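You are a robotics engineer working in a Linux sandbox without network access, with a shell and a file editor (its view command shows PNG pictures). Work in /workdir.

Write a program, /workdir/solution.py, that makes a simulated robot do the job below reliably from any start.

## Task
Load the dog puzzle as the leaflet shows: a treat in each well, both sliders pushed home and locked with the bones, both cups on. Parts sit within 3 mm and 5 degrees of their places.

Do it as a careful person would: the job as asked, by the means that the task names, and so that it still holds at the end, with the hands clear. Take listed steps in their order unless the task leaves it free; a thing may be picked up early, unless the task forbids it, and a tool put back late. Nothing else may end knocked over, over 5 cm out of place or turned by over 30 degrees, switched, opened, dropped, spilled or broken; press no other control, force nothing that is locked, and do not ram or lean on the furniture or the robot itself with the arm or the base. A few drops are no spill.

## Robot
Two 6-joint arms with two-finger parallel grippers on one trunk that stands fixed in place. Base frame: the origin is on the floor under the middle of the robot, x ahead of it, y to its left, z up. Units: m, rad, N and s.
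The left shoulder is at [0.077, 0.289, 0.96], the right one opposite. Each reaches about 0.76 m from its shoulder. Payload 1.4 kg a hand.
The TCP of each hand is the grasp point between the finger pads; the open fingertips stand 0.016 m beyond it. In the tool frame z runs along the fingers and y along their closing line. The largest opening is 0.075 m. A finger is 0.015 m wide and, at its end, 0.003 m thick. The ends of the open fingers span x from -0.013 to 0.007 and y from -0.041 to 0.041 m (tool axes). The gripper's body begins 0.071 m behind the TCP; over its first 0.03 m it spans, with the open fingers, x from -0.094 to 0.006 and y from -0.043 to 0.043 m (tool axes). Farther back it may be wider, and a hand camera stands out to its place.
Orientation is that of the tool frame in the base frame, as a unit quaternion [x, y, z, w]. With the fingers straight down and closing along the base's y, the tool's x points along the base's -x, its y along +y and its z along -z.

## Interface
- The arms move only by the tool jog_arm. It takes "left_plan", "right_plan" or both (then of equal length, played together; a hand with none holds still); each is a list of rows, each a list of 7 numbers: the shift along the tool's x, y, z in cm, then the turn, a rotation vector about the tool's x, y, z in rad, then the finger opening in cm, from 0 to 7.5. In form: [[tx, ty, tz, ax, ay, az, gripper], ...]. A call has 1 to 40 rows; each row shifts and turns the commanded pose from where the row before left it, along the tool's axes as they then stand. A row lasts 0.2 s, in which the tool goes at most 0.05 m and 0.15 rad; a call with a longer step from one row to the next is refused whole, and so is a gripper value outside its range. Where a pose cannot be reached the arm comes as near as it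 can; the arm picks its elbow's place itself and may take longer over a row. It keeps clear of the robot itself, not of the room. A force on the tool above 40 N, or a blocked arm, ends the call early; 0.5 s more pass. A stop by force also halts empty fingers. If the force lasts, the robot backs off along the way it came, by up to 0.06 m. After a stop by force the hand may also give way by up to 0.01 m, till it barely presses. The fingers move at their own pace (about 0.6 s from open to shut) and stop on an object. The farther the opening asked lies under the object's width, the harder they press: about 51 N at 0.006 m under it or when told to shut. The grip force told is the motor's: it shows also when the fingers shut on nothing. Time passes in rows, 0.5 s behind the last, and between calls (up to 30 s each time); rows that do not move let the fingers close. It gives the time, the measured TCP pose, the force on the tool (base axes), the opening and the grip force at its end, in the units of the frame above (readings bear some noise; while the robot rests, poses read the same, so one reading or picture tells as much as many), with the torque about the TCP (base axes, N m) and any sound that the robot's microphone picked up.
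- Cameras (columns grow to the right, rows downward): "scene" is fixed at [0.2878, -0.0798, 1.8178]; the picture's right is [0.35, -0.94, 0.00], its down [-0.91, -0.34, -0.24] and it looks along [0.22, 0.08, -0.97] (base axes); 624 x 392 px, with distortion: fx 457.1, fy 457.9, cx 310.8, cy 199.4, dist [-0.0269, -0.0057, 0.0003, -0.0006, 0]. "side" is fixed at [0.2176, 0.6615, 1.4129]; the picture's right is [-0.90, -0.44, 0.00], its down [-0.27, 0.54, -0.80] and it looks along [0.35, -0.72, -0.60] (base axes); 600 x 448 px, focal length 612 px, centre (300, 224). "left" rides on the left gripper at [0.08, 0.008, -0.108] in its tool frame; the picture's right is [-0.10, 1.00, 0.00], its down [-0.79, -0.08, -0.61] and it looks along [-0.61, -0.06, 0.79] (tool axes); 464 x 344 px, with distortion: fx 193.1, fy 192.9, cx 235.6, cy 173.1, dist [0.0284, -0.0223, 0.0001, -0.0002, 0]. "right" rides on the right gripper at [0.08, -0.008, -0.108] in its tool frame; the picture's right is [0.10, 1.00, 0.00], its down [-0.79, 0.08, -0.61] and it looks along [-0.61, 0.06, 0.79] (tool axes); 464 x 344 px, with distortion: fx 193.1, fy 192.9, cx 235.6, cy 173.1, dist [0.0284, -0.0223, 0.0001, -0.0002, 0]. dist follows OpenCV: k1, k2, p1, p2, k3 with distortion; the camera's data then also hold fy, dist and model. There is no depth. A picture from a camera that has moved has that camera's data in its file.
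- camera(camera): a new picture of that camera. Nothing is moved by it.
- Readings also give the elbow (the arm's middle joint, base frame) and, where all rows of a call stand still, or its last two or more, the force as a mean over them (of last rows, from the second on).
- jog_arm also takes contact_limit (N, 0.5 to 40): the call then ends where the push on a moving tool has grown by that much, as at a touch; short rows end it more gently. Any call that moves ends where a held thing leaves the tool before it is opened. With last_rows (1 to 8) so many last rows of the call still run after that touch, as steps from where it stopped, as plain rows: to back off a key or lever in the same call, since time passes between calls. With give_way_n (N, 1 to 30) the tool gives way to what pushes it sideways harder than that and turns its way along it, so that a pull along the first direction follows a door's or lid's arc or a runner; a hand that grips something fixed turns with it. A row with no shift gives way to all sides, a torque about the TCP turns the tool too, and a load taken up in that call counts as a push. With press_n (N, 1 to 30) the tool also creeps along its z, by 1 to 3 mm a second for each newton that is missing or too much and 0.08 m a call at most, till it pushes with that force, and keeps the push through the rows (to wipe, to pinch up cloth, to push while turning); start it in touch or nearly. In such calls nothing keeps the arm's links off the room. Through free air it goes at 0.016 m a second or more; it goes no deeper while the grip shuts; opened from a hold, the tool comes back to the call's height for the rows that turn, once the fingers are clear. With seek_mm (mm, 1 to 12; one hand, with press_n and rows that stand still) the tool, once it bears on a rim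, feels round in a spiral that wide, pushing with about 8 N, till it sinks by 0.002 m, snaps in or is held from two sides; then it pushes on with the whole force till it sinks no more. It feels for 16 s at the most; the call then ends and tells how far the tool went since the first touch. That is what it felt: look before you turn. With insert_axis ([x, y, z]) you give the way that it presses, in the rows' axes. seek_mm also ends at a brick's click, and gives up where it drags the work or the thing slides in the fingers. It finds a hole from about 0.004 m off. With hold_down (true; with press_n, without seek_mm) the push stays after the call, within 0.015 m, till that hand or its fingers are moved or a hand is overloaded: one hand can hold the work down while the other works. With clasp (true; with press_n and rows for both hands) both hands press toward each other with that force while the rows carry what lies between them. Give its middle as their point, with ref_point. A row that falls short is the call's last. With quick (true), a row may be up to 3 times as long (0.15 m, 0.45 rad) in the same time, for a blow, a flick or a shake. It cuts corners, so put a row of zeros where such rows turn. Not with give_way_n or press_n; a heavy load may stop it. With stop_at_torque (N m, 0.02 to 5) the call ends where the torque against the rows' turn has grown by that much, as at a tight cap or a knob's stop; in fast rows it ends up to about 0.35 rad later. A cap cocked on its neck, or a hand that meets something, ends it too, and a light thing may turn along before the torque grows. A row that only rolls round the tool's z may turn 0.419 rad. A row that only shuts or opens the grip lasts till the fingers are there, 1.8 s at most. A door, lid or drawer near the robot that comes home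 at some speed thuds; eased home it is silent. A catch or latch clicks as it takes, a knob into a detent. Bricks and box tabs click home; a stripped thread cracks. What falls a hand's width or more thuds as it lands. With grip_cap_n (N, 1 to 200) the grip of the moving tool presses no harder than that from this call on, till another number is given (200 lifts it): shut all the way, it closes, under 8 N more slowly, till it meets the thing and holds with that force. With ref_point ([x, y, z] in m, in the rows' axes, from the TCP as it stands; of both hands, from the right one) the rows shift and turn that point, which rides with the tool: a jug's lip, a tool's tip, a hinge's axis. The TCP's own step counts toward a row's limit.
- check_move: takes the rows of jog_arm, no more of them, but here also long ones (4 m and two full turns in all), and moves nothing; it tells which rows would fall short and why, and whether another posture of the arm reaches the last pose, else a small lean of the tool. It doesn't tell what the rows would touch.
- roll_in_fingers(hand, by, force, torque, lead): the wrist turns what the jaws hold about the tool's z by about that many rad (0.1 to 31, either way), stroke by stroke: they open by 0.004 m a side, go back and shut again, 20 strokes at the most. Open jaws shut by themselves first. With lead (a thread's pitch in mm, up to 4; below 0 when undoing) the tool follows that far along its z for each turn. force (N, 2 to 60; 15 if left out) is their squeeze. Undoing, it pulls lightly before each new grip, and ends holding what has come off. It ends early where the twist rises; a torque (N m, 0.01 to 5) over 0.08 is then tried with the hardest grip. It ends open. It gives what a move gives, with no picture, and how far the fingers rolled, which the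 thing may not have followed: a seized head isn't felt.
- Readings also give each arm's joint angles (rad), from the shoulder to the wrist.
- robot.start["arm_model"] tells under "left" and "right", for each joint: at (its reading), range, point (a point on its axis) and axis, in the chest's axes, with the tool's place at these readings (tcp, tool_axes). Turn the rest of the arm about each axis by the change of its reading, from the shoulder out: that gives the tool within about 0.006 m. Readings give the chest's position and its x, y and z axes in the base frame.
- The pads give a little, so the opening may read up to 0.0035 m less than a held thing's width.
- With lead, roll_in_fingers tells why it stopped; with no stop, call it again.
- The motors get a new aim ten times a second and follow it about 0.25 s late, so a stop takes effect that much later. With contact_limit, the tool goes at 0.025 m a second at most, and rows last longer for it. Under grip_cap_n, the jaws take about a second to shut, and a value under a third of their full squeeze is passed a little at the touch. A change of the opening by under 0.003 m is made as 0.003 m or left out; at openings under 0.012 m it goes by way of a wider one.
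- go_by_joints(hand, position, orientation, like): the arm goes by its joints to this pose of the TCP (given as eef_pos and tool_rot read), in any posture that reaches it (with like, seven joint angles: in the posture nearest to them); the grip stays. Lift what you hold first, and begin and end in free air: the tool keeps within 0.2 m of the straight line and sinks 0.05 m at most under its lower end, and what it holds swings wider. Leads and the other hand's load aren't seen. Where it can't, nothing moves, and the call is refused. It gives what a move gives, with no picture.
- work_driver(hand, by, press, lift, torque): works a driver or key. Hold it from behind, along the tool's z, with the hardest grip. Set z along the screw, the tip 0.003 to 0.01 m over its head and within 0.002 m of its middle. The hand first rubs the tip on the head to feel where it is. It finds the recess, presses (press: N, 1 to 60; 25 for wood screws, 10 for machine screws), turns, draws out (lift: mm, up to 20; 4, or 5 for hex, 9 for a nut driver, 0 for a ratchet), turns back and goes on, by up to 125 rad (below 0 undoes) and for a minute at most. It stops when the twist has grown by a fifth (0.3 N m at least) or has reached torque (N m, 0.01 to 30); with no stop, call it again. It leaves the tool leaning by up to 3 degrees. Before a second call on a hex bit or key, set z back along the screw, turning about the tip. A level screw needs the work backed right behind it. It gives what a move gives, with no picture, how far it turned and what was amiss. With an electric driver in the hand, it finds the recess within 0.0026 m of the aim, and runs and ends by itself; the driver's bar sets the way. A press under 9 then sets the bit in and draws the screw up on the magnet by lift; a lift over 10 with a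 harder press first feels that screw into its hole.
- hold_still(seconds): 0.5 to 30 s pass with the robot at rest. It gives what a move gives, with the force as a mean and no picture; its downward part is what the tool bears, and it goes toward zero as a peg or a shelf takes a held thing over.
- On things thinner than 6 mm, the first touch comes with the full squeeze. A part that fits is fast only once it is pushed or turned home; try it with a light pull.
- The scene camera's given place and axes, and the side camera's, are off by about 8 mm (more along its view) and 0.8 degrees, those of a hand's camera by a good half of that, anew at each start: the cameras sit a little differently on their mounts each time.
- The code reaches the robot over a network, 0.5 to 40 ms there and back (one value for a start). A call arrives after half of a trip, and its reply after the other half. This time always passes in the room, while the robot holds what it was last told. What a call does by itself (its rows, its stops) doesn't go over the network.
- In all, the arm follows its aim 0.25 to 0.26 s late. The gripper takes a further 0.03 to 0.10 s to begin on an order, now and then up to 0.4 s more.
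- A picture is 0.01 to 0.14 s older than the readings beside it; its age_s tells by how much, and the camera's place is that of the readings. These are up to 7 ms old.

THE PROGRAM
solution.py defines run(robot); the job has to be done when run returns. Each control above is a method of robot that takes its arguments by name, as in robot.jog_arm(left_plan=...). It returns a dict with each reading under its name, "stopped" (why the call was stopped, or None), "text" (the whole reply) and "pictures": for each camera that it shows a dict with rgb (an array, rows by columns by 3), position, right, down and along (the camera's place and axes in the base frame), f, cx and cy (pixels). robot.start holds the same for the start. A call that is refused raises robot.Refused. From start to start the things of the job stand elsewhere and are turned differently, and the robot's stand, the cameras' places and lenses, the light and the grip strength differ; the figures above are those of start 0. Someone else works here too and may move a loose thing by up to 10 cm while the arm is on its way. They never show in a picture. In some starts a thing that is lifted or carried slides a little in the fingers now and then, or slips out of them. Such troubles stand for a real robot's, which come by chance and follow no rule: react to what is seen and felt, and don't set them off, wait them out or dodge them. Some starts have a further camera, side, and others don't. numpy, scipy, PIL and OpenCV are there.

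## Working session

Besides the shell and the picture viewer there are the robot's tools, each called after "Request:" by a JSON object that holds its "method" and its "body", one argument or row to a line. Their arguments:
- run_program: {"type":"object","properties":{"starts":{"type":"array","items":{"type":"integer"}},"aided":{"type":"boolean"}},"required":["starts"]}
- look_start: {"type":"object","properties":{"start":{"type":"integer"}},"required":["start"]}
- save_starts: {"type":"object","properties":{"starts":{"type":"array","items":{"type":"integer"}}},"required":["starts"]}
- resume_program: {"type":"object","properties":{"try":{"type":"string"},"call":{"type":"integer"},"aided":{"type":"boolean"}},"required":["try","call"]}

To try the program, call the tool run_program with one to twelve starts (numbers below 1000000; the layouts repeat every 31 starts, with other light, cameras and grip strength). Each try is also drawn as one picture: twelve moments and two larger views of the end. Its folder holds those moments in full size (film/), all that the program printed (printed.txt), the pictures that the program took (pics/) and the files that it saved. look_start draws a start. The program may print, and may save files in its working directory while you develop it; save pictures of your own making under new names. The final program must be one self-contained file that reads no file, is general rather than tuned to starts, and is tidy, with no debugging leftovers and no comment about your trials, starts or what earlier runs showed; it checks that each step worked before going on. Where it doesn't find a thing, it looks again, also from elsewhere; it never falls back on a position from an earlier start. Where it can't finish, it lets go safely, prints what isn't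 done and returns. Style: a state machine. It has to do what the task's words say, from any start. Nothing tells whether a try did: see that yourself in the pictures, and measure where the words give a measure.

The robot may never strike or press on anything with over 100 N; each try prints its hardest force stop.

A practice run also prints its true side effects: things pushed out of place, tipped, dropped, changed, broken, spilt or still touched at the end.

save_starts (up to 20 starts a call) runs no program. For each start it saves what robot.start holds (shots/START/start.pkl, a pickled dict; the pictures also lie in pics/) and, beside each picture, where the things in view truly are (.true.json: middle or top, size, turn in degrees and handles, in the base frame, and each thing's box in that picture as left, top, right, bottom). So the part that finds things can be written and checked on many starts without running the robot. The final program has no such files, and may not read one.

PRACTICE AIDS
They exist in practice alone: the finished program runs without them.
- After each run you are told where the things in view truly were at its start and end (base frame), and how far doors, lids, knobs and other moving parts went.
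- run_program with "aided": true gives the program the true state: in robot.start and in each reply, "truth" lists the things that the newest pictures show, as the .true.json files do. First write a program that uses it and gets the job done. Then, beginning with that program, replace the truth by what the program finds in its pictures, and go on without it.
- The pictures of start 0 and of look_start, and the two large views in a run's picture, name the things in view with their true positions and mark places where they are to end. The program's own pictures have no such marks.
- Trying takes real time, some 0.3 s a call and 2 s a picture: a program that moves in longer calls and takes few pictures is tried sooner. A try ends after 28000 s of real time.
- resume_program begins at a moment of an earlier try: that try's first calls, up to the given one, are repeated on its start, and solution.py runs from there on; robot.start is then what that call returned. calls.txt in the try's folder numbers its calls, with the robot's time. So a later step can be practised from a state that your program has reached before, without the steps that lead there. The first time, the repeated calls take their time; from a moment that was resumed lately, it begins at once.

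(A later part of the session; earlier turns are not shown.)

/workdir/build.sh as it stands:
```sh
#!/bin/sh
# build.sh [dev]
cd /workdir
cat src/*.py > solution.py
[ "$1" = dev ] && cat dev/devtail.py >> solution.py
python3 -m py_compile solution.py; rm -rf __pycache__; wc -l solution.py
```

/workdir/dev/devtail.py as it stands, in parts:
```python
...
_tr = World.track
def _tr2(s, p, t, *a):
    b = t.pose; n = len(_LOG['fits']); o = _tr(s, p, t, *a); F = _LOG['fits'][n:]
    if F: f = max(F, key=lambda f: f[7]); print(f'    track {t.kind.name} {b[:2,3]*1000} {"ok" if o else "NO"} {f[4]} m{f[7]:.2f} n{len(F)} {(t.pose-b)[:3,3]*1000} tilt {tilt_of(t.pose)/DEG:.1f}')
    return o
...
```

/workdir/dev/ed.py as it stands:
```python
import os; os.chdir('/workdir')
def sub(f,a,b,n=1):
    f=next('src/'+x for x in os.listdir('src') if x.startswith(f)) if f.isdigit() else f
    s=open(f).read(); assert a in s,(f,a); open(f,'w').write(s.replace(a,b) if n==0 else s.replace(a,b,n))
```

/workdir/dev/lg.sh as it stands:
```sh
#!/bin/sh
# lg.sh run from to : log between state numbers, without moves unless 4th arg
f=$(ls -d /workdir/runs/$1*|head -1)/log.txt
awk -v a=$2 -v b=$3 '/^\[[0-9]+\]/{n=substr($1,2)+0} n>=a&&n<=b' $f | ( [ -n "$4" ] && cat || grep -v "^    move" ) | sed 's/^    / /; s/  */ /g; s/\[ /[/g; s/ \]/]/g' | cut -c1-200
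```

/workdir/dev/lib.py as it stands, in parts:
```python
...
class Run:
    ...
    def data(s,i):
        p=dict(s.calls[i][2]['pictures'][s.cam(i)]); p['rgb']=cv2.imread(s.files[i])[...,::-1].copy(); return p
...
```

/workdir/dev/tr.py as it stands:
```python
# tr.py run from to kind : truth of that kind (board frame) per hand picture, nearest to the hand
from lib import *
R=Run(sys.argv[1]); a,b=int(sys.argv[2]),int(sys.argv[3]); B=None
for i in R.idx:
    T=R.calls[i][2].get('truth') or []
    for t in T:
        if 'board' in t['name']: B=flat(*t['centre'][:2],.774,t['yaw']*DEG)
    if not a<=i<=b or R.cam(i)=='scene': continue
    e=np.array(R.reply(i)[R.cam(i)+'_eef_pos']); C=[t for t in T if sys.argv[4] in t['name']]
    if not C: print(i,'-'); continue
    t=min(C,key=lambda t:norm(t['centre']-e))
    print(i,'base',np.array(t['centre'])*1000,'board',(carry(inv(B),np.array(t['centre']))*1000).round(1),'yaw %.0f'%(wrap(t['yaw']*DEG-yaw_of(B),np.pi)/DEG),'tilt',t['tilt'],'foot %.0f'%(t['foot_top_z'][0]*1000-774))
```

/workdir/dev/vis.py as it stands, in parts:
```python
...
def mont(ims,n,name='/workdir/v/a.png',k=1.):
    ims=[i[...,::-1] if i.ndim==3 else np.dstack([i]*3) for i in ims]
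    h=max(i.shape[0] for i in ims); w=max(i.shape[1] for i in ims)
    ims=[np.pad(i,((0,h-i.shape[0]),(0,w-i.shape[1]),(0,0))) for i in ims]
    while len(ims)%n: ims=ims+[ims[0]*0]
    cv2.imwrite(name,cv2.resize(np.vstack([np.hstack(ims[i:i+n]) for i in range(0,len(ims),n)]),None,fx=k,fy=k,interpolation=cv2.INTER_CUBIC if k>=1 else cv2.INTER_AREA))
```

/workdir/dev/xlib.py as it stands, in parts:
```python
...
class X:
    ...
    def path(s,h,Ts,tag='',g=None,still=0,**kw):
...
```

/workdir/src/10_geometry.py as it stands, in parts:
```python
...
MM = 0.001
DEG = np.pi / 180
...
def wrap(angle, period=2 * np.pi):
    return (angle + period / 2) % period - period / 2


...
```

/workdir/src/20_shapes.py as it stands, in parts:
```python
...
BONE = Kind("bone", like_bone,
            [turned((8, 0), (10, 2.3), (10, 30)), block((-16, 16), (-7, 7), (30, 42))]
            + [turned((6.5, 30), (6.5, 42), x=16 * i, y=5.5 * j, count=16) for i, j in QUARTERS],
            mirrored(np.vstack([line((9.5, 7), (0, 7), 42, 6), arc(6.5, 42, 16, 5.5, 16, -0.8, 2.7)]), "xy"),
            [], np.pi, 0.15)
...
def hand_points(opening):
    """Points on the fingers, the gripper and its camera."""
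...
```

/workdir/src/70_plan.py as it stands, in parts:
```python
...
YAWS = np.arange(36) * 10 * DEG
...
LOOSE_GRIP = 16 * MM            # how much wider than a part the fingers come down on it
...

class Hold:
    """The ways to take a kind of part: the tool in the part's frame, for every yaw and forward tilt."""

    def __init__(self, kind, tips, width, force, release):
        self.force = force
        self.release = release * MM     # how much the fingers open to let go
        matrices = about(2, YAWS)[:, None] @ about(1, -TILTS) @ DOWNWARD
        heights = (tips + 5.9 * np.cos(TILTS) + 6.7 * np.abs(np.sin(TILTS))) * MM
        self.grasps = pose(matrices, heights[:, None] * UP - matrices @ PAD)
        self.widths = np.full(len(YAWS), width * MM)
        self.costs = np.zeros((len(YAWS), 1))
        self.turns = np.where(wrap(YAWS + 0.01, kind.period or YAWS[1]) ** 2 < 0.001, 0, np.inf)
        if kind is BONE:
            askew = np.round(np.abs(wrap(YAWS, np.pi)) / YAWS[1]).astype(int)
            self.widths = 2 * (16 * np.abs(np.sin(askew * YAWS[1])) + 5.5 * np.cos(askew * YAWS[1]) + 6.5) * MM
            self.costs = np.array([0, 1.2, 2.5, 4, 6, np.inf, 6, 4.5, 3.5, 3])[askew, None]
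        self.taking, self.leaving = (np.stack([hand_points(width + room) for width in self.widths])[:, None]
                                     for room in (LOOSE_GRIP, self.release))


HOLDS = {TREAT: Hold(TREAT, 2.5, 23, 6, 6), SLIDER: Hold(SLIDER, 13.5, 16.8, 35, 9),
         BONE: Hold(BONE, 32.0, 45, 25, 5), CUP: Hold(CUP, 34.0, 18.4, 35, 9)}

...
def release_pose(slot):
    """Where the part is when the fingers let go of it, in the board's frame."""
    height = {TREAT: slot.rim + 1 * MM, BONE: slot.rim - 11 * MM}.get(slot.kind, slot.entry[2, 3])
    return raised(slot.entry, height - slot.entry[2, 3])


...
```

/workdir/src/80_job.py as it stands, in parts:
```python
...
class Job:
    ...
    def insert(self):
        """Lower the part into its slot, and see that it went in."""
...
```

Request:
{"method": "run_program", "body": {
  "starts": [4,27,1,2],
  "aided": true
}}

```text
start 4: the program ran to its end; ended at 77 s after 31 calls; force stops 0; side effects: none; picture: runs/010_start4/film.png
truly, at the start (base frame, m): dog puzzle board middle [0.422, 0.229, 0.757], turned 168.0 degrees; liver treat middle [0.407, 0.009, 0.75], turned 79.0 degrees; liver treat middle [0.448, -0.02, 0.75], turned 58.0 degrees; liver treat middle [0.428, -0.121, 0.75], turned -110.0 degrees; liver treat middle [0.374, -0.065, 0.746], turned 28.0 degrees; puzzle slider middle [0.499, -0.012, 0.757], turned -90.0 degrees; puzzle cup middle [0.571, -0.02, 0.766], turned -90.0 degrees; locking bone middle [0.487, -0.08, 0.765], turned -90.0 degrees; puzzle slider middle [0.499, -0.148, 0.757], turned -90.0 degrees; puzzle cup middle [0.571, -0.14, 0.766], turned -90.0 degrees; locking bone middle [0.56, -0.08, 0.765], turned -90.0 degrees; puzzle parts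 tray middle [0.505, -0.08, 0.746], turned -90.0 degrees
truly, at the end (base frame, m): dog puzzle board middle [0.422, 0.229, 0.757], turned 168.0 degrees; liver treat middle [0.407, 0.009, 0.75], turned 79.0 degrees; liver treat middle [0.448, -0.02, 0.75], turned 58.0 degrees; liver treat middle [0.428, -0.121, 0.75], turned -110.0 degrees; liver treat middle [0.374, -0.065, 0.746], turned 28.0 degrees; puzzle slider middle [0.499, -0.012, 0.757], turned -90.0 degrees; puzzle cup middle [0.571, -0.02, 0.766], turned -90.0 degrees; locking bone middle [0.487, -0.08, 0.765], turned -90.0 degrees; puzzle slider middle [0.499, -0.148, 0.757], turned -90.0 degrees; puzzle cup middle [0.571, -0.14, 0.766], turned -90.0 degrees; locking bone middle [0.56, -0.08, 0.765], turned -90.0 degrees; puzzle parts tray middle [0.505, -0.08, 0.746], turned -90.0 degrees; dog puzzle leaflet middle [0.762, 0.088, 0.873], turned -95.0 degrees
          ~~~~~~~~~~^^^^^^^^^^^^^^^^^^^^^^^^^^^^^^^^^^^^^^^^
  File "solution.py", line 1130, in scan
    if not any(overlap(new, old) for old in found + placed) and self.track(picture, new, 0.42):
                                                                ~~~~~~~~~~^^^^^^^^^^^^^^^^^^^^
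TypeError: _tr2() takes 3 positional arguments but 4 were given

END truth BAD s174/-78!z-20t0 s295/-78!z-20t0 b249/-78!z-5t0 b315/-78!z-5t0 c283/0!z-24t0 c387/0!z-24t0
END cpu 6s clock 76.5 calls 31 pics 14

start 27: the program ran to its end; ended at 777 s after 356 calls; force stops 0; side effects: dp bone0 is still touched; picture: runs/010_start27/film.png
truly, at the start (base frame, m): dog puzzle board middle [0.49, 0.135, 0.757], turned -90.0 degrees; liver treat middle [0.412, -0.114, 0.75], turned 157.0 degrees; liver treat middle [0.431, -0.154, 0.75], turned -90.0 degrees; liver treat middle [0.431, -0.206, 0.75], turned -90.0 degrees; liver treat middle [0.405, -0.277, 0.75], turned -176.0 degrees; puzzle slider middle [0.499, -0.112, 0.757], turned -90.0 degrees; puzzle cup middle [0.571, -0.12, 0.766], turned -90.0 degrees; locking bone middle [0.487, -0.18, 0.765], turned -90.0 degrees; puzzle slider middle [0.499, -0.248, 0.757], turned -90.0 degrees; puzzle cup middle [0.571, -0.24, 0.766], turned -90.0 degrees; locking bone middle [0.56, -0.18, 0.765], turned -90.0 degrees; puzzle parts tray middle [0.505, -0.18, 0.746], turned -90.0 degrees
truly, at the end (base frame, m): dog puzzle board middle [0.49, 0.135, 0.757], turned -90.0 degrees; liver treat middle [0.534, 0.247, 0.755], turned 147.0 degrees; liver treat middle [0.443, 0.047, 0.766], turned -20.0 degrees; liver treat middle [0.44, 0.222, 0.766], turned -21.0 degrees; liver treat middle [0.534, 0.023, 0.755], turned -163.0 degrees; puzzle slider middle [0.535, 0.022, 0.777], turned -90.0 degrees; puzzle cup middle [0.572, -0.12, 0.766], turned -90.0 degrees; locking bone middle [0.323, 0.021, 0.808], turned -41.0 degrees; puzzle slider middle [0.536, 0.248, 0.777], turned 90.0 degrees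; puzzle cup middle [0.572, -0.24, 0.766], turned -90.0 degrees; locking bone middle [0.303, 0.002, 0.761], turned 136.0 degrees; puzzle parts tray middle [0.506, -0.18, 0.746], turned -90.0 degrees
                              ~~~~~~~~~~^^^^^^^^^^^^^^^^^^^^^^^^^^^^^^^^^^^^^^^^
  File "solution.py", line 1130, in scan
    if not any(overlap(new, old) for old in found + placed) and self.track(picture, new, 0.42):
                                                                ~~~~~~~~~~^^^^^^^^^^^^^^^^^^^^
TypeError: _tr2() takes 3 positional arguments but 4 were given

END truth BAD s0/0 s1/0 b284/49!z38t1 b217/49!z38t1 c367/0!z-24t0 c212/0!z-24t0
END cpu 63s clock 775.8 calls 356 pics 108

start 1: the program ran to its end; ended at 203 s after 95 calls; force stops 0; side effects: none; picture: runs/010_start1/film.png
truly, at the start (base frame, m): dog puzzle board middle [0.467, 0.189, 0.757], turned -98.0 degrees; liver treat middle [0.45, -0.039, 0.75], turned -110.0 degrees; liver treat middle [0.431, -0.104, 0.75], turned -90.0 degrees; liver treat middle [0.411, -0.147, 0.75], turned 27.0 degrees; liver treat middle [0.351, -0.072, 0.746], turned 84.0 degrees; puzzle slider middle [0.499, -0.062, 0.757], turned -90.0 degrees; puzzle cup middle [0.571, -0.07, 0.766], turned -90.0 degrees; locking bone middle [0.487, -0.13, 0.765], turned -90.0 degrees; puzzle slider middle [0.499, -0.198, 0.757], turned -90.0 degrees; puzzle cup middle [0.661, -0.198, 0.762], turned -11.0 degrees; locking bone middle [0.639, -0.126, 0.761], turned 115.0 degrees; puzzle parts tray middle [0.505, -0.13, 0.746], turned -90.0 degrees
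truly, at the end (base frame, m): dog puzzle board middle [0.467, 0.189, 0.757], turned -98.0 degrees; liver treat middle [0.497, 0.073, 0.755], turned -86.0 degrees; liver treat middle [0.431, -0.104, 0.75], turned -90.0 degrees; liver treat middle [0.411, -0.147, 0.75], turned 26.0 degrees; liver treat middle [0.294, 0.035, 0.746], turned 84.0 degrees; puzzle slider middle [0.499, -0.062, 0.757], turned -90.0 degrees; puzzle cup middle [0.571, -0.07, 0.766], turned -90.0 degrees; locking bone middle [0.487, -0.13, 0.765], turned -90.0 degrees; puzzle slider middle [0.499, -0.198, 0.757], turned -90.0 degrees; puzzle cup middle [0.661, -0.198, 0.762], turned -11.0 degrees; locking bone middle [0.639, -0.126, 0.761], turned 115.0 degrees; puzzle parts tray middle [0.505, -0.13, 0.746], turned -90.0 degrees
                ~~~~~~~~~~^^^^^^^^^^^^^^^^^^^^^^^^^^^^^^^^^^^^^^^^
  File "solution.py", line 1130, in scan
    if not any(overlap(new, old) for old in found + placed) and self.track(picture, new, 0.42):
                                                                ~~~~~~~~~~^^^^^^^^^^^^^^^^^^^^
TypeError: _tr2() takes 3 positional arguments but 4 were given

END truth BAD s357/8!z-20t0 s133/8!z-20t0 b387/8!z-5t0 b240/8!z-5t0 c379/0!z-24t0 c242/0!z-24t0
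END cpu 18s clock 201.8 calls 95 pics 32

start 2: the program ran to its end; ended at 138 s after 71 calls; force stops 0; side effects: none; picture: runs/010_start2/film.png
truly, at the start (base frame, m): dog puzzle board middle [0.481, 0.286, 0.757], turned -90.0 degrees; liver treat middle [0.431, 0.048, 0.75], turned -90.0 degrees; liver treat middle [0.431, -0.004, 0.75], turned -90.0 degrees; liver treat middle [0.431, -0.056, 0.75], turned -90.0 degrees; liver treat middle [0.31, 0.021, 0.746], turned 49.0 degrees; puzzle slider middle [0.499, 0.038, 0.757], turned -90.0 degrees; puzzle cup middle [0.571, 0.03, 0.766], turned -90.0 degrees; locking bone middle [0.487, -0.03, 0.765], turned -90.0 degrees; puzzle slider middle [0.499, -0.098, 0.757], turned -90.0 degrees; puzzle cup middle [0.571, -0.09, 0.766], turned -90.0 degrees; locking bone middle [0.664, -0.103, 0.761], turned 126.0 degrees; puzzle parts tray middle [0.505, -0.03, 0.746], turned -90.0 degrees; dog puzzle leaflet middle [0.754, 0.157, 0.873], turned -89.0 degrees
truly, at the end (base frame, m): dog puzzle board middle [0.481, 0.286, 0.757], turned -90.0 degrees; liver treat middle [0.431, 0.374, 0.766], turned -71.0 degrees; liver treat middle [0.431, -0.004, 0.75], turned -90.0 degrees; liver treat middle [0.431, -0.056, 0.75], turned -90.0 degrees; liver treat middle [0.31, 0.021, 0.746], turned 49.0 degrees; puzzle slider middle [0.499, 0.038, 0.757], turned -90.0 degrees; puzzle cup middle [0.571, 0.03, 0.766], turned -90.0 degrees; locking bone middle [0.487, -0.03, 0.765], turned -90.0 degrees; puzzle slider middle [0.499, -0.098, 0.757], turned -90.0 degrees; puzzle cup middle [0.571, -0.09, 0.766], turned -90.0 degrees; locking bone middle [0.664, -0.103, 0.761], turned 126.0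 degrees; puzzle parts tray middle [0.505, -0.03, 0.746], turned -90.0 degrees
                ~~~~~~~~~~^^^^^^^^^^^^^^^^^^^^^^^^^^^^^^^^^^^^^^^^
  File "solution.py", line 1130, in scan
    if not any(overlap(new, old) for old in found + placed) and self.track(picture, new, 0.42):
                                                                ~~~~~~~~~~^^^^^^^^^^^^^^^^^^^^
TypeError: _tr2() takes 3 positional arguments but 4 were given

END truth BAD s362/0!z-20t0 s138/0!z-20t0 b392/0!z-5t0 b246/0!z-5t0 c371/0!z-24t0 c218/0!z-24t0
END cpu 12s clock 137.1 calls 71 pics 27
```

```bash
cd /workdir/dev; python3 - <<'E'
from ed import *
sub('dev/devtail.py','def _tr2(s, p, t):','def _tr2(s, p, t, *a):')
sub('dev/devtail.py','o = _tr(s, p, t);','o = _tr(s, p, t, *a);')
E
cd ..; ./build.sh dev; ls runs; grep "^\[\|plan\|  to \|early\|inslot" runs/010_start27/log.txt | sed 's/^\[\([0-9]*\)\] call \([0-9]*\) t=[0-9]* /|\1:/; s/  */ /g; s/\[ /[/g' | tr '\n' ' ' | sed 's/|\([0-9]*:CHOOSE\)/\n\1/g' | cut -c1-420
```

```text
2010 solution.py
003_start8
004_start8
005_start15
005_start8
005_start9
006_start8
007_start8
008_start27
008_start4
009_start27
009_start4
010_start1
010_start2
010_start27
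010_start4
|0:SURVEY |1:CALIBRATE |2:SURVEY 
3:CHOOSE  plan 3.5 right treat [429.6 -153.6 744. ] tilt 14 yaw -30 w 23  |4:APPROACH  plan 3.1 right treat [431. -153.3 744. ] tilt 14 yaw -30 w 23  |5:GRASP |6:LIFT |7:CARRY  to right treat in cup well |8:INSERT |9:RELEASE 
10:CHOOSE |11:INSPECT  inslot right treat in cup well m0.74 [0. -0. -0. 2.5 -0.7 -0. ] seats True slant 5 |12:CENTRE |13:INSPECT  inslot right treat in cup well m0.82 [0. -0. -0. -0.1 1.8 -0. ] seats True slant 4 
14:CHOOSE  plan 5.0 left treat [411.6 -113. 744. ] tilt 21 yaw -0 w 23  |15:APPROACH  plan 4.2 left treat [410.5 -111.4 744. ] tilt 21 yaw -0 w 23  |16:GRASP |17:LIFT |18:CARRY  to left treat in channel well |19:INSERT |20:RELEASE 
21:CHOOSE |22:INSPECT  inslot left treat in channel well m0.62 [-0. -0. -0. -0.3 -3.7 -0. ] seats True slant 6 |23:CENTRE |24:INSPECT  inslot left treat in channel well m0.75 [-0. -0. -0. -0. -1.9 -0. ] seats True slant 6 
25:CHOOSE  plan 5.5 right treat [430.2 -205. 744. ] tilt 0 yaw 20 w 23  |26:APPROACH  plan 5.2 right treat [430.5 -201.2 744. ] tilt 0 yaw 20 w 23  |27:GRASP |28:LIFT |29:CARRY  to [300. 40. 740.] |30:SET_DOWN |31:RELEASE 
32:CHOOSE  plan 2.5 left treat [300.1 40.5 740. ] tilt 0 yaw -50 w 23  |33:APPROACH  plan 1.8 left treat [299.2 37.4 740. ] tilt 0 yaw -50 w 23  |34:GRASP |35:LIFT |36:CARRY  to left treat in cup well |37:INSERT |38:RELEASE 
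39:CHOOSE |40:INSPECT  inslot left treat in cup well m0.79 [-0. 0. -0. 0.8 -1.6 -0. ] seats True slant 13 
41:CHOOSE  plan 7.6 right treat [404.5 -273. 744. ] tilt 28 yaw 90 w 23  |42:APPROACH  plan 6.9 right treat [402.9 -269.8 744. ] tilt 28 yaw 90 w 23  |43:GRASP |44:LIFT lift ended early: the fingers are empty |45:RECOVER |46:SURVEY 
47:CHOOSE  plan 14.3 right treat [410.4 -276.8 744. ] tilt 28 yaw 30 w 23  |48:APPROACH  plan 9.1 right treat [411.2 -272.2 744. ] tilt 28 yaw -0 w 23  |49:APPROACH  plan 11.4 right treat [411.2 -273.8 744. ] tilt 28 yaw -0 w 23  |50:GRASP |51:LIFT |52:CARRY  to right treat in channel well |53:INSERT |54:RELEASE 
55:CHOOSE |56:INSPECT  inslot right treat in channel well m0.69 [-0. 0. 0. 0. -1.8 -0. ] seats True slant 7 
57:CHOOSE  plan 4.2 right slider [498.8 -243.7 744. ] tilt 0 yaw -30 w 17  |58:APPROACH  plan 3.6 right slider [499.1 -244. 744. ] tilt 0 yaw -29 w 17  |59:GRASP |60:LIFT |61:CARRY  to [320. -20. 740.] |62:SET_DOWN |63:RELEASE 
64:CHOOSE  plan 1.2 left slider [320. -19.5 740. ] tilt 7 yaw -70 w 17  |65:APPROACH  plan 0.7 left slider [319.7 -20.8 740. ] tilt 7 yaw -70 w 17  |66:GRASP |67:LIFT |68:CARRY  to left slider |69:INSERT |70:RELEASE 
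71:CHOOSE |72:INSPECT  inslot left slider m0.77 [0. 0. -0.2 58. -0.3 0. ] seats True slant 38 |73:PUSH |74:INSPECT  inslot left slider m0.61 [0. -0. 0.1 0.2 -1. 0. ] seats True slant 32 
75:CHOOSE  plan 5.0 right slider [498.4 -108.8 744. ] tilt 7 yaw 40 w 17  |76:APPROACH  plan 4.5 right slider [498.4 -106.5 744. ] tilt 7 yaw 41 w 17  |77:GRASP |78:LIFT |79:CARRY  to [320. -100. 740.] |80:SET_DOWN |81:RELEASE 
82:CHOOSE  plan 1.8 left slider [319.8 -100.1 740. ] tilt 14 yaw -50 w 17  |83:APPROACH  plan 1.2 left slider [319.6 -100.5 740. ] tilt 14 yaw -51 w 17  |84:GRASP |85:LIFT |86:CARRY  to right slider |87:INSERT |88:RELEASE 
89:CHOOSE |90:INSPECT  inslot right slider m0.77 [2.3 -1.3 0.7 -56.1 1.7 -1. ] seats True slant 46 |91:PUSH |92:INSPECT  inslot right slider m0.79 [0. 0. 0.5 0. -2. -0. ] seats True slant 38 
93:CHOOSE  plan 5.0 right bone [486.5 -174.9 744. ] tilt 0 yaw 90 w 24  |94:APPROACH  plan 4.2 right bone [485.8 -176.2 744. ] tilt 0 yaw 90 w 24  |95:GRASP |96:LIFT |97:CARRY  to [320. 0. 740.] |98:SET_DOWN |99:RELEASE 
100:CHOOSE  plan 1.5 left bone [319.1 -0.9 740. ] tilt 0 yaw -90 w 24  |101:APPROACH  plan 0.9 left bone [319.4 -0.4 740. ] tilt 0 yaw -91 w 24  |102:GRASP |103:LIFT |104:CARRY  to left bone |105:INSERT |106:RELEASE 
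107:CHOOSE |108:INSPECT  inslot left bone m0.01 [0. -0. -7.7 9.7 -5. -0. ] seats False slant 24  inslot left bone m0.00 [-0. -0. 2. 1.6 -0.3 0. ] seats True slant 31  inslot left bone m0.00 [0. 0. 2.2 1.1 -0.4 -0. ] seats True slant 30 |109:SURVEY 
110:CHOOSE  plan 8.9 right bone [559.2 -176. 744. ] tilt 7 yaw -90 w 24  |111:APPROACH  plan 8.1 right bone [558.7 -175.2 744. ] tilt 7 yaw -90 w 24  |112:GRASP |113:LIFT |114:CARRY  to [320. 0. 740.] |115:SET_DOWN |116:RELEASE 
117:CHOOSE  plan 1.5 left bone [319.9 -1. 740. ] tilt 0 yaw -90 w 24  |118:APPROACH  plan 0.8 left bone [317. 0.4 740. ] tilt 0 yaw -90 w 24  |119:GRASP grasp ended early: something is under the hand |120:RECOVER |121:SURVEY 
122:CHOOSE  plan 2.9 left bone [300. 4.8 740. ] tilt 0 yaw -40 w 24  |123:APPROACH 
```

```bash
cd /workdir/dev; ./lg.sh 010_start27 43 44 m | cut -c1-130; ./lg.sh 010_start27 102 108 m | cut -c1-140;  ./lg.sh 010_start27 114 123 m | cut -c1-140
```

```text
[43] call 141 t=298 GRASP
 grip 39.0 -> 39.0 F 0.0
 move r to [402.9 -276.5 762.1] err [0.6 0.1 1.1] 0.20deg F [-0.2, -1.0, 0.1] op 39.0
 pic 143 no board
 track treat [402.9 -269.8] ok 68 m0.59 n7 [0.5 1.1 0.] tilt 0.0
 grip 0.0 -> 25.0 F 5.3
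[44] call 146 t=311 LIFT
 move r to [403.6 -276.4 825.9] err [0.1 -1.2 -0.1] 0.23deg F [1.0, 0.8, -0.2] op 0.4
 pic 147 board 116 0.80 jump 0.11deg 0.4mm
lift ended early: the fingers are empty
[102] call 300 t=647 GRASP
 grip 40.0 -> 41.0 F 0.0
 move l to [319.5 2.1 787.4] err [-0.6 0.7 -0.3] 0.11deg F [0.1, -0.5, 0.5] op 41.0
 pic 303 no board
 track bone [319.4 -0.4] ok 137 m0.66 n1 [0.6 -0.2 -0.] tilt 0.0
 grip 0.0 -> 17.5 F 23.1
[103] call 306 t=656 LIFT
 move l to [318.6 3. 852.5] err [0.2 -0.3 -0.5] 0.30deg F [-0.2, -0.3, -0.9] op 17.5
 pic 307 board 134 0.77 jump 0.07deg 0.7mm
 held 93 m0.64 n2 [-2.5 1.6 1.8 0.2 -1.2 -0.1]
[104] call 308 t=659 CARRY
 move l to [531.5 208.9 849.2] err [0.4 1.1 -0.2] 0.17deg F [-0.3, -0.1, -0.2] op 17.5
 pic 309 board 320 0.90 jump 0.21deg 0.5mm
 held 93 m0.75 n1 [-0.1 0.3 -0.6 0. 0.2 -0.1]
 to left bone
[105] call 310 t=668 INSERT
 move l to [531.7 208.8 814.1] err [0.2 -0.6 -0.5] 0.15deg F [1.0, 0.9, -0.5] op 17.5
 pic 311 board 289 0.88 jump 0.04deg 1.0mm
 held 92 m0.74 n1 [0. 0. -0.4 0. 0.1 0.] off [0. -0.2 0.4 1. 0.3 16.3]
 move l to [531.6 209. 806.1] err [0.3 -0.7 0.3] 0.28deg F [0.3, -0.3, 1.3] op 17.5
 move l to [531.6 209. 805.6] err [-0.2 -0.4 -0.2] 0.18deg F [-0.2, 0.3, 1.0] op 17.5
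 move l to [531.6 209. 803.6] err [0.5 -0.7 -0.5] 0.20deg F [-5.4, 1.9, 0.6] op 17.5
 move l to [531.6 209. 795.6] err [-0.3 -0.2 -0.9] 0.13deg F [-1.4, -0.3, 0.1] op 17.5
 pic 316 board 267 0.88 jump 0.09deg 0.5mm
 held 81 m0.81 n1 [0.1 -0.2 1. -0.2 -0.3 0.] off [-0.1 0.2 -0.9 0.1 0.3 -3.5]
[106] call 317 t=675 RELEASE
 grip 29.0 -> 28.5 F 0.1
 move l to [533.5 208.5 826.3] err [-0.1 -0.3 -0.9] 0.22deg F [-0.4, -0.4, -1.7] op 28.5
[107] call 319 t=678 CHOOSE
[108] call 319 t=678 INSPECT
 move l to [534. 219.1 845.5] err [1. -1. -0.6] 0.13deg F [-1.9, 0.2, -0.6] op 74.9
 pic 320 board 227 0.73 jump 0.05deg 0.5mm
 inslot left bone m0.01 [0. -0. -7.7 9.7 -5. -0.] seats False slant 24
 move l to [531.1 211.3 845.7] err [0. -0.5 -0.3] 0.50deg F [2.3, -0.1, 1.0] op 74.9
 pic 322 board 228 0.77 jump 0.14deg 0.5mm
 inslot left bone m0.00 [-0. -0. 2. 1.6 -0.3 0.] seats True slant 31
 move l to [530.5 212.9 845.7] err [0.5 -1.3 1.2] 0.44deg F [1.0, -1.4, -0.4] op 74.9
 pic 324 board 302 0.73 jump 0.06deg 0.6mm
 inslot left bone m0.00 [0. 0. 2.2 1.1 -0.4 -0.] seats True slant 30
[114] call 338 t=718 CARRY
 move r to [320.6 -1.6 849.] err [0.3 -0.2 -0.5] 0.14deg F [-0.6, -0.3, 0.1] op 22.2
 pic 340 board 326 0.80 jump 0.19deg 0.6mm
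 held 102 m0.58 n1 [0.1 -0.3 -0.6 0.1 0.1 -0.3]
 to [320. 0. 740.]
[115] call 341 t=728 SET_DOWN
 move r to [320.6 -1.5 792.6] err [-2.2 -1.3 -1.8] 0.46deg F [-0.5, -0.8, 1.1] op 22.2
 move r to [320.6 -1.5 781.6] err [-0.6 0. 3.] 0.05deg F [-1.1, -0.4, 3.3] op 22.2
[116] call 343 t=732 RELEASE
 grip 29.0 -> 29.3 F 0.0
 move r to [320.5 -2.5 824.] err [-0.1 -0.7 -1.9] 0.40deg F [0.3, 0.2, -0.3] op 29.3
[117] call 345 t=735 CHOOSE
 plan 1.5 left bone [319.9 -1. 740.] tilt 0 yaw -90 w 24 
[118] call 345 t=735 APPROACH
 move r to [285. -432.7 958.2] err [1.1 0.5 1.9] 0.28deg F [0.8, -0.3, 1.4] op 29.3
 move l to [319.9 1.5 830.] err [0.1 1. -0.5] 0.26deg F [-2.1, 3.2, 0.3] op 74.9
 pic 347 no board
 track bone [319.9 -1.] ok 126 m0.74 n1 [-2.9 1.3 -0.] tilt 0.0
 plan 0.8 left bone [317. 0.4 740.] tilt 0 yaw -90 w 24 
[119] call 348 t=751 GRASP
 grip 40.0 -> 40.2 F 0.1
 move l to [317. 2.8 787.4] err [0.3 0.7 9.4] 0.26deg F [0.0, 0.8, 3.0] op 40.2
grasp ended early: something is under the hand
[120] call 350 t=756 RECOVER
 move l to [317.3 3.5 823.2] err [-0.4 -0.6 0.2] 0.13deg F [0.1, -0.3, -0.8] op 40.2
[121] call 351 t=758 SURVEY
 move l to [279.4 433.3 954.2] err [0.1 -2. 0.2] 0.24deg F [-1.8, -1.8, -1.9] op 40.2
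 board [487.2 139.2] -89.7 tray [505. -180.] b(300,5)0.85 c(570,-117)0.69 c(570,-237)0.68 t(738,-146)0.69 t(735,-264)0.68 t(764,0)0.58
[122] call 353 t=766 CHOOSE
 plan 2.9 left bone [300. 4.8 740.] tilt 0 yaw -40 w 24 
[123] call 353 t=766 APPROACH
 move l to [298.1 6.4 830.] err [1.3 0.5 0.5] 0.21deg F [-0.6, 1.5, -0.4] op 74.9
 pic 354 board 221 0.86 jump 0.20deg 0.6mm
 track bone [300. 4.8] ok 127 m0.76 n1 [0.2 0.5 0.] tilt 0.0
Traceback (most recent call last):
 File "solution.py", line 2000, in run
 job.run()
 ~~~~~~~^^
 File "solution.py", line 1410, in run
 state = getattr(self, state.name.lower())()
 File "solution.py", line 1914, in g
 o = f(s)
 File "solution.py", line 1648, in approach
 same = [thing for thing in world.scan(self.look(), self.last_place[:2], 0.08)
 ~~~~~~~~~~^^^^^^^^^^^^^^^^^^^^^^^^^^^^^^^^^^^^^^^^
 File "solution.py", line 1130, in scan
 if not any(overlap(new, old) for old in found + placed) and self.track(picture, new, 0.42):
 ~~~~~~~~~~^^^^^^^^^^^^^^^^^^^^
TypeError: _tr2() takes 3 positional arguments but 4 were given

END truth BAD s0/0 s1/0 b284/49!z38t1 b217/49!z38t1 c367/0!z-24t0 c212/0!z-24t0
END cpu 63s clock 775.8 calls 356 pics 108
```

```bash
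cd /workdir/dev; cat > s.py <<'E'
# s.py run i,j,k [r] : pictures with their fits
from lib import *
R=Run(sys.argv[1]); I=[int(x) for x in sys.argv[2].split(',')]; r=int(sys.argv[3]) if len(sys.argv)>3 else 0
def one(i):
    im=R.data(i)['rgb']
    if r: im=cv2.resize(im[max(0,195-r):195+r,max(0,235-r):235+r],(330,330),interpolation=cv2.INTER_CUBIC)
    im=np.ascontiguousarray(im); cv2.putText(im,str(i),(3,14),0,.5,(255,255,255),1); return im
mont([one(i) for i in I],4 if r else 3)
E
python3 s.py 010_start27 303,307,316,320,322,347,143,147; python3 tr.py 010_start27 300 330 bone
```

```text
303 base [322.  -4. 761.] board [ 139. -168.  -13.] yaw -1 tilt 0 foot -34
307 base [321.  -5. 828.] board [ 140. -169.   54.] yaw -2 tilt 4 foot 31
309 base [536. 211. 825.] board [-76.  46.  51.] yaw 1 tilt 2 foot 29
311 base [536. 208. 791.] board [-73.  46.  17.] yaw 0 tilt 1 foot -5
316 base [536. 208. 771.] board [-73.  46.  -3.] yaw 0 tilt 1 foot -24
320 base [513. 225. 822.] board [-90.  23.  48.] yaw -11 tilt 5 foot 25
322 base [524. 233. 823.] board [-98.  34.  49.] yaw -50 tilt 12 foot 24
324 base [544. 235. 825.] board [-100.   54.   51.] yaw 89 tilt 12 foot 26
328 base [ 561. -180.  765.] board [315.  71.  -9.] yaw 0 tilt 0 foot -30
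```

View /workdir/v/a.png

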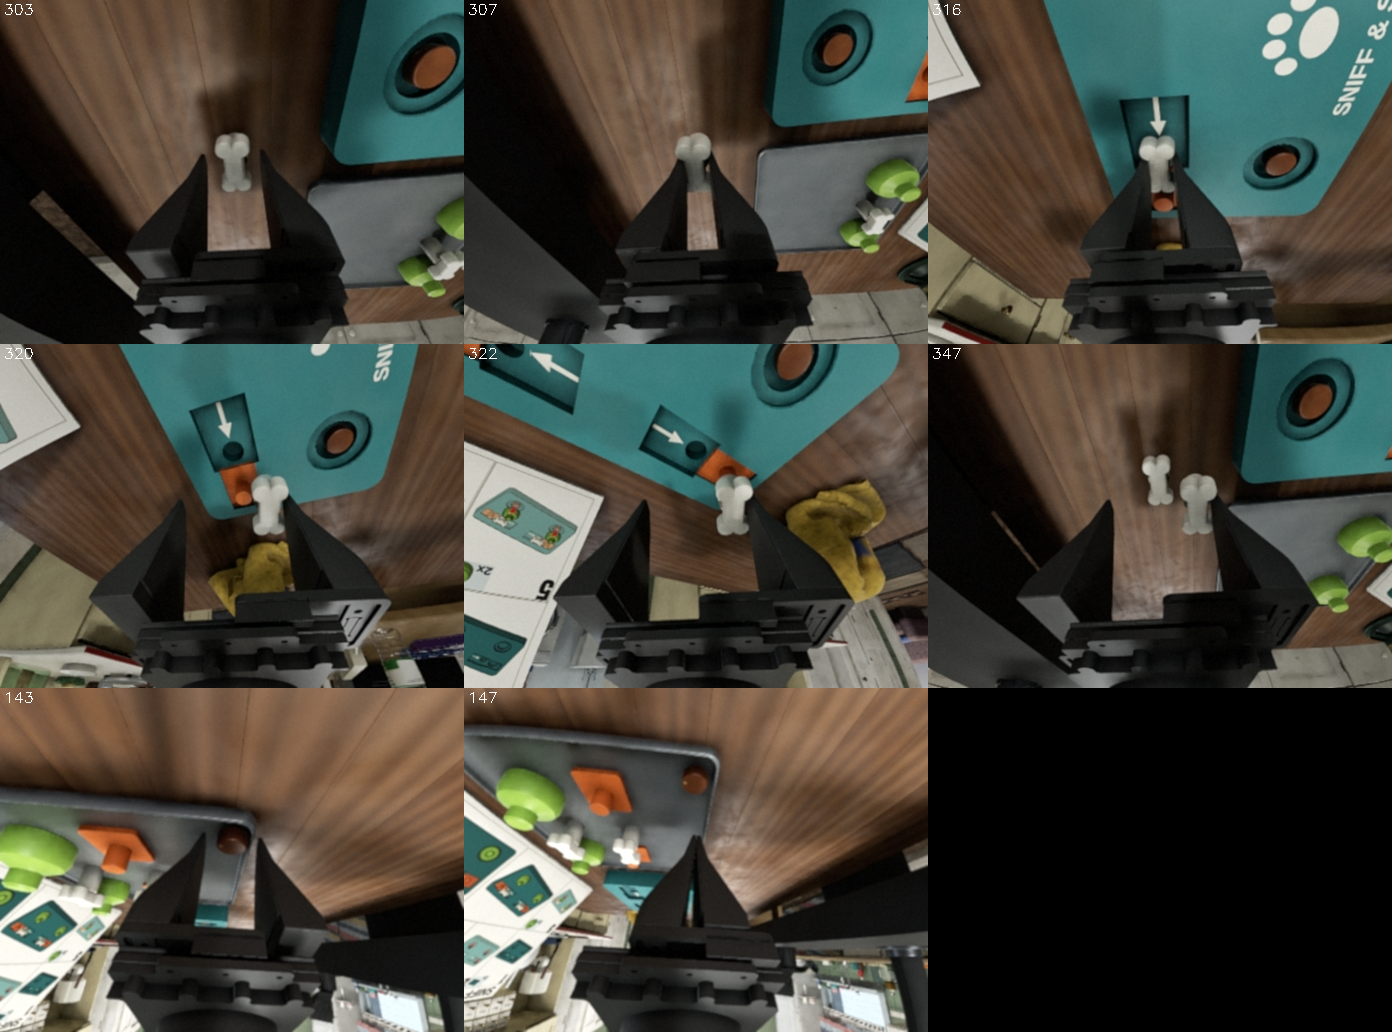

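```bash
cd /workdir/dev; cat > /tmp/e3.py <<'E'
import sys; sys.path.insert(0,'/workdir/dev')
from ed import *
sub('70','''            askew = np.round(np.abs(wrap(YAWS, np.pi)) / YAWS[1]).astype(int)
            self.widths = 2 * (16 * np.abs(np.sin(askew * YAWS[1])) + 5.5 * np.cos(askew * YAWS[1]) + 6.5) * MM
            self.costs = np.array([0, 1.2, 2.5, 4, 6, np.inf, 6, 4.5, 3.5, 3])[askew, None]
        self.taking, self.leaving = (np.stack([hand_points(width + room) for width in self.widths])[:, None]
                                     for room in (LOOSE_GRIP, self.release))
''','''            # A finger would wedge in its waist, so it is taken end to end, or across the nearer end.
            askew = np.abs(wrap(YAWS, np.pi))
            across = askew < 45 * DEG
            self.grasps[across, :, 0, 3] -= 16.5 * MM * np.sign(np.cos(YAWS[across, None]))
            self.widths = (32 * np.sin(askew) * ~across + 11 * np.cos(askew) + 13) * MM
            self.costs = np.array([2, 2.5, 4, *[np.inf] * 3, 3, 1.5, 1.2, 0])[np.round(askew / YAWS[1]).astype(int), None]
        self.leaving = np.stack([hand_points(width + self.release) for width in self.widths])[:, None]
        self.taking = np.stack([closing_points(width) for width in self.widths])[:, None]
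''')
sub('70','''class Hold:''','''def closing_points(width):
    """Points of the hand as it comes down on a part, and of the fingertips on their way to it."""
    tips = [points[points[:, 2] > 5 * MM] for points in (hand_points(width), hand_points(width + LOOSE_GRIP / 2))]
    return np.vstack([hand_points(width + LOOSE_GRIP), *tips])


class Hold:''')
sub('70','BONE: Hold(BONE, 32.0, 45, 25, 5)','BONE: Hold(BONE, 32.0, 45, 35, 5)')
sub('70','BONE: slot.rim - 11 * MM','BONE: slot.rim - 9 * MM')
E
python3 /tmp/e3.py; cd ..; ./build.sh dev; cd dev; cat p1.py | head -40; time python3 p1.py 2>&1 | cut -c1-220 | head -40
```

```text
2019 solution.py
from lib import *
sys.path.insert(0,'..'); os.chdir('..')
from tab import truth
N={'liver treat':TREAT,'puzzle slider':SLIDER,'locking bone':BONE,'puzzle cup':CUP}
class FR: pass
for i in map(int,sys.argv[1:]):
    r=FR(); r.start=shot(i); J=Job(r); T=truth(i); W=J.world
    for t in T:
        P=flat(*t['centre'][:2],t['foot_top_z'][0],t['yaw']*DEG) if 'foot_top_z' in t else None
        if t['name']=='dog puzzle board': J.belief.put_board(P)
        if t['name'] in N: W.loose.append(Thing(N[t['name']],P))
    W.map_table(Picture(r.start['pictures']['scene']))
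    t=[t for t in T if 'tray' in t['name']][0]; W.tray=flat(*t['centre'][:2],.74,t['yaw']*DEG+np.pi/2)
    W.clutter[:, :60]=0; W.bare[:]=1
    s=f'{i}: '; t0=time.time()
    while J.open_slots() and len(s)<400:
        k=J.open_slots()[0].kind
        if not any(x.kind is k for x in W.loose): J.open_slots()[0].done=True; continue
        st=J.choose(); p=J.plan; G=p.thing.pose@p.grasp; k=p.thing.kind
        s+=f"{k.name[0]}{p.arm.side[0].upper()}{slant_of(G)/DEG:.0f}"+(f"w{p.width*1000:.0f}" if k is BONE else '')+f"({p.cost:.0f})"
        if st is not State.APPROACH: s+='FAIL'; break
        W.loose.remove(p.thing); opts=[]
        for b in J.berths(k,p.aside):
            fr=b.frame@pose(about(2,YAWS)); c=b.costs+berth_costs(W,p.arm,b,fr@p.grasp,hand_points(p.width+HOLDS[k].release)); opts.append((c.min(),b.slot,fr[c.argmin()]))
        c,sl,fr=min(opts,key=lambda o:o[0])
        if sl is None: p.thing.pose=fr; W.loose.append(p.thing); s+='!' if p.aside else '>'; J.visits[State.SET_DOWN]+=1
        else: sl.done=True; sl.part=sl.home; s+=' '; J.visits.clear()
    print(s,f'{time.time()-t0:.0f}s',flush=True)
real	0m0.674s
user	0m0.829s
sys	0m0.045s
```

```bash
cd /workdir/dev; (python3 p1.py $(seq 0 15) > /tmp/pa.txt 2>&1 &  python3 p1.py $(seq 16 30) > /tmp/pb.txt 2>&1; wait); cat /tmp/pa.txt /tmp/pb.txt | cut -c1-200
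```

```text
0: tL21(4) tL14(5) tR0(7)>tL14(3) tL28(7) sR14(5)>sL14(2) sR21(7)>sL21(2) bR14w45(7)>bL14w45(4) bR42w45(13)>bL21w45(4) cR35(7) cR48(10)>cL0(1)  32s
1: tL0(3) tL14(4) tL21(4) tR0(6)>tL0(2) sL21(4) sR0(4)>sL7(1) bR7w45(6)>bL7w45(3) bR35w45(9)>bL7w45(3) cR21(3) cR35(7)>cL0(0)  26s
2: tL0(2) tL0(2) tL7(3) tL14(3) sL14(2) sR7(4)>sL7(1) bL21w45(4) bR42w45(11)>bL7w45(3) cL28(4) cR21(5)>cL0(1)  21s
3: tR21(4) tL21(4) tL7(6) tR7(8)>tL14(3) sL21(4) sR0(4)>sL0(1) bR7w45(6)>bL7w45(2) bR21w45(7)>bL7w45(3) cR21(3) cR35(8)>cL0(1)  25s
4: tL14(3) tL7(4) tL0(4) tL21(5) sL21(3) sR7(4)>sL0(1) bR28w45(6) bR7w45(6)>bL0w24(3) cR21(5)>cL0(1) cR28(6)>cL7(1)  23s
5: tL7(3) tL14(3) tL21(5) tL14(9) sL14(2) sR7(4)>sL7(1) bR7w45(6)>bL7w45(3) bR21w45(8)>bL14w45(3) cR28(5) cR42(9)>cL0(1)  26s
6: tL0(2) tR14(3) tL14(3) tL21(4) sR21(3) sR0(4)>sL0(1) bR21w45(4) bR35w45(10)>bL0w45(3) cR14(5)>cL0(0) cR28(5)  20s
7: tL14(3) tL0(4) tL21(4) tL28(8) sR0(4)>sL0(1) sL21(4) bR7w45(6)>bL0w24(3) bR35w45(10)>bL7w24(3) cR21(3) cR28(7)>cL21(2)  22s
8: tL0(2) tR14(3) tL21(4) tR21(5) sR0(4)>sL7(1) sR7(5)>sL14(2) bR0w45(6)>bL7w45(3) bR35w45(9) cR14(2) cR21(5)>cL0(1)  24s
9: tR7(3) tR21(4) tR0(6)>tL0(2) tR7(6)>tL7(3) sR0(4)>sL7(1) sR28(4) bR0w45(6)>bL7w45(3) bR28w45(7) cR14(2) cR35(7)  27s
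10: tL0(2) tL0(2) tL7(3) tL14(3) sL14(2) sR7(4)>sL7(1) bL21w45(4) bR42w45(12)>bL7w45(3) cL28(5) cR21(6)>cL0(1)  25s
11: tL7(4) tL21(4) tL21(5) tR0(6)>tL14(3) sL21(4) sR0(4)>sL7(1) bR0w45(7)>bL7w45(2) bR28w24(11)>bL14w45(3) cR21(4) cR35(7)>cL0(1)  28s
12: tL14(3) tL21(4) tR0(5)>tL0(2) tR14(13)>tL14(4) sL21(3) sR0(4)>sL7(1) bR7w45(7)>bL7w45(3) bR21w45(8)>bL14w45(3) cR21(4) cR35(7)>cL0(1)  31s
13: tL7(3) tL21(4) tR0(5)>tL0(2) tL28(6) sL21(4) sR0(4)>sL7(1) bR7w45(6)>bL7w45(3) bR35w24(12)>bL14w45(3) cR21(3) cR28(6)>cL0(1)  27s
14: tR21(5) tR7(5)>tL0(2) tR7(7)>tL14(4) tL35(11) sR7(6)>sL21(3) sR14(8)>sL28(4) bR14w45(8)>bL21w45(4) bR48w45(17)>bL28w45(6) cR28(4) cR28(7)>cL0(1)  30s
15: tR0(2) tR7(4) tR7(6)>tL14(3) tR7(10)>tL28(7) sR7(1) sR28(5) bR7w45(3) bR28w45(10)>bL21w24(5) cR21(2) cR21(6)>cL14(2)  10s
16: tL14(3) tL7(3) tL14(4) tL21(9) sL14(2) sR7(5)>sL7(2) bL21w45(6) bR42w24(13)>bL14w45(3) cR28(5) cR28(6)>cL0(1)  27s
17: tL0(2) tL7(3) tL0(2) tL14(4) sL14(2) sR7(4)>sL0(1) bL21w45(5) bR48w47(15)>bL0w45(2) cL28(4) cR21(5)>cL0(1)  26s
18: tL0(3) tL7(3) tL14(3) tL7(6) sL14(5) sR0(9)>sL7(1) bL21w24(6) bR42w47(19)>bL7w45(3) cR42(11)>cL0(1) cR28(19)>cL0(1)  22s
19: tL14(3) tL21(4) tL21(4) tR7(7)>tL14(4) sL21(4) sR0(4)>sL7(1) bR7w45(6)>bL7w45(3) bR42w47(13)>bL14w45(3) cR21(3) cR28(6)>cL0(1)  24s
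20: tL21(4) tR21(5) tR7(5)>tL0(2) tR0(9)>tL21(4) sR14(5)>sL7(1) sL28(5) bR14w45(6)>bL7w45(3) bR28w45(9)>bL14w45(4) cR35(7) cR48(11)>cL0(1)  26s
21: tL7(3) tL14(3) tL14(3) tL21(4) sL14(2) sR7(4)>sL0(1) bR7w45(6)>bL0w45(3) bR42w45(11)>bL7w45(3) cR21(4) cR35(7)>cL0(1)  23s
22: tL14(3) tR21(4) tR21(6) tL21(6) sR21(2) sR21(3) bR21w45(4) bR42w47(12)>bL0w24(3) cR21(5)>cL0(1) cR28(6)>cL0(1)  22s
23: tR14(3) tR28(6) tR7(7)>tL0(2) tR7(8)>tL7(3) sR0(4)>sL7(1) sL28(5) bR0w45(6)>bL7w45(3) bR35w47(13)>bL21w45(4) cR21(2) cR21(6)>cL0(1)  25s
24: tL0(3) tL14(3) tR21(4) tL21(6) sR21(4) sL28(4) bR21w45(5) bR35w24(12)>bL0w45(4) cR21(5)>cL0(1) cR28(7)>cL14(2)  21s
25: tR21(4) tL7(4) tR7(6)>tL7(3) tL21(6) sL21(4) sR0(4)>sL7(1) bR7w45(6)>bL7w45(3) bR35w24(12)>bL14w45(3) cR21(3) cR28(6)>cL0(1)  29s
26: tR7(3) tR14(4) tL21(4) tR0(5)>tL0(2) sR21(4) sR7(5)>sL14(2) bR21w24(6) bR48w47(15)>bL14w45(3) cR28(4) cR28(6)>cL0(1)  26s
27: tR14(3) tL21(5) tR7(6)>tL7(3) tR28(17) sR0(4)>sL7(1) sR7(5)>sL14(2) bR0w45(6)>bL7w45(3) bR14w45(8)>bL21w45(4) cR14(2) cR21(5)>cL0(1)  30s
28: tL0(3) tL14(3) tL21(4) tR7(6)>tL7(3) sL21(4) sR0(4)>sL0(1) bR7w45(6)>bL0w24(3) bR21w45(7)>bL7w24(3) cR28(4) cR35(8)  27s
29: tL14(3) tL21(4) tL21(5) tL28(6) sL21(4) sR0(4)>sL7(1) bR7w45(6)>bL7w45(3) bR28w24(11)>bL14w45(3) cR21(3) cR28(6)>cL0(1)  24s
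30: tR7(3) tR21(4) tR0(5)>tL0(2) tR0(6)>tL7(3) sR0(4)>sL14(2) sR28(4) bR0w45(6)>bL14w45(3) bR35w24(10) cR14(2) cR14(5)>cL0(1)  31s
```

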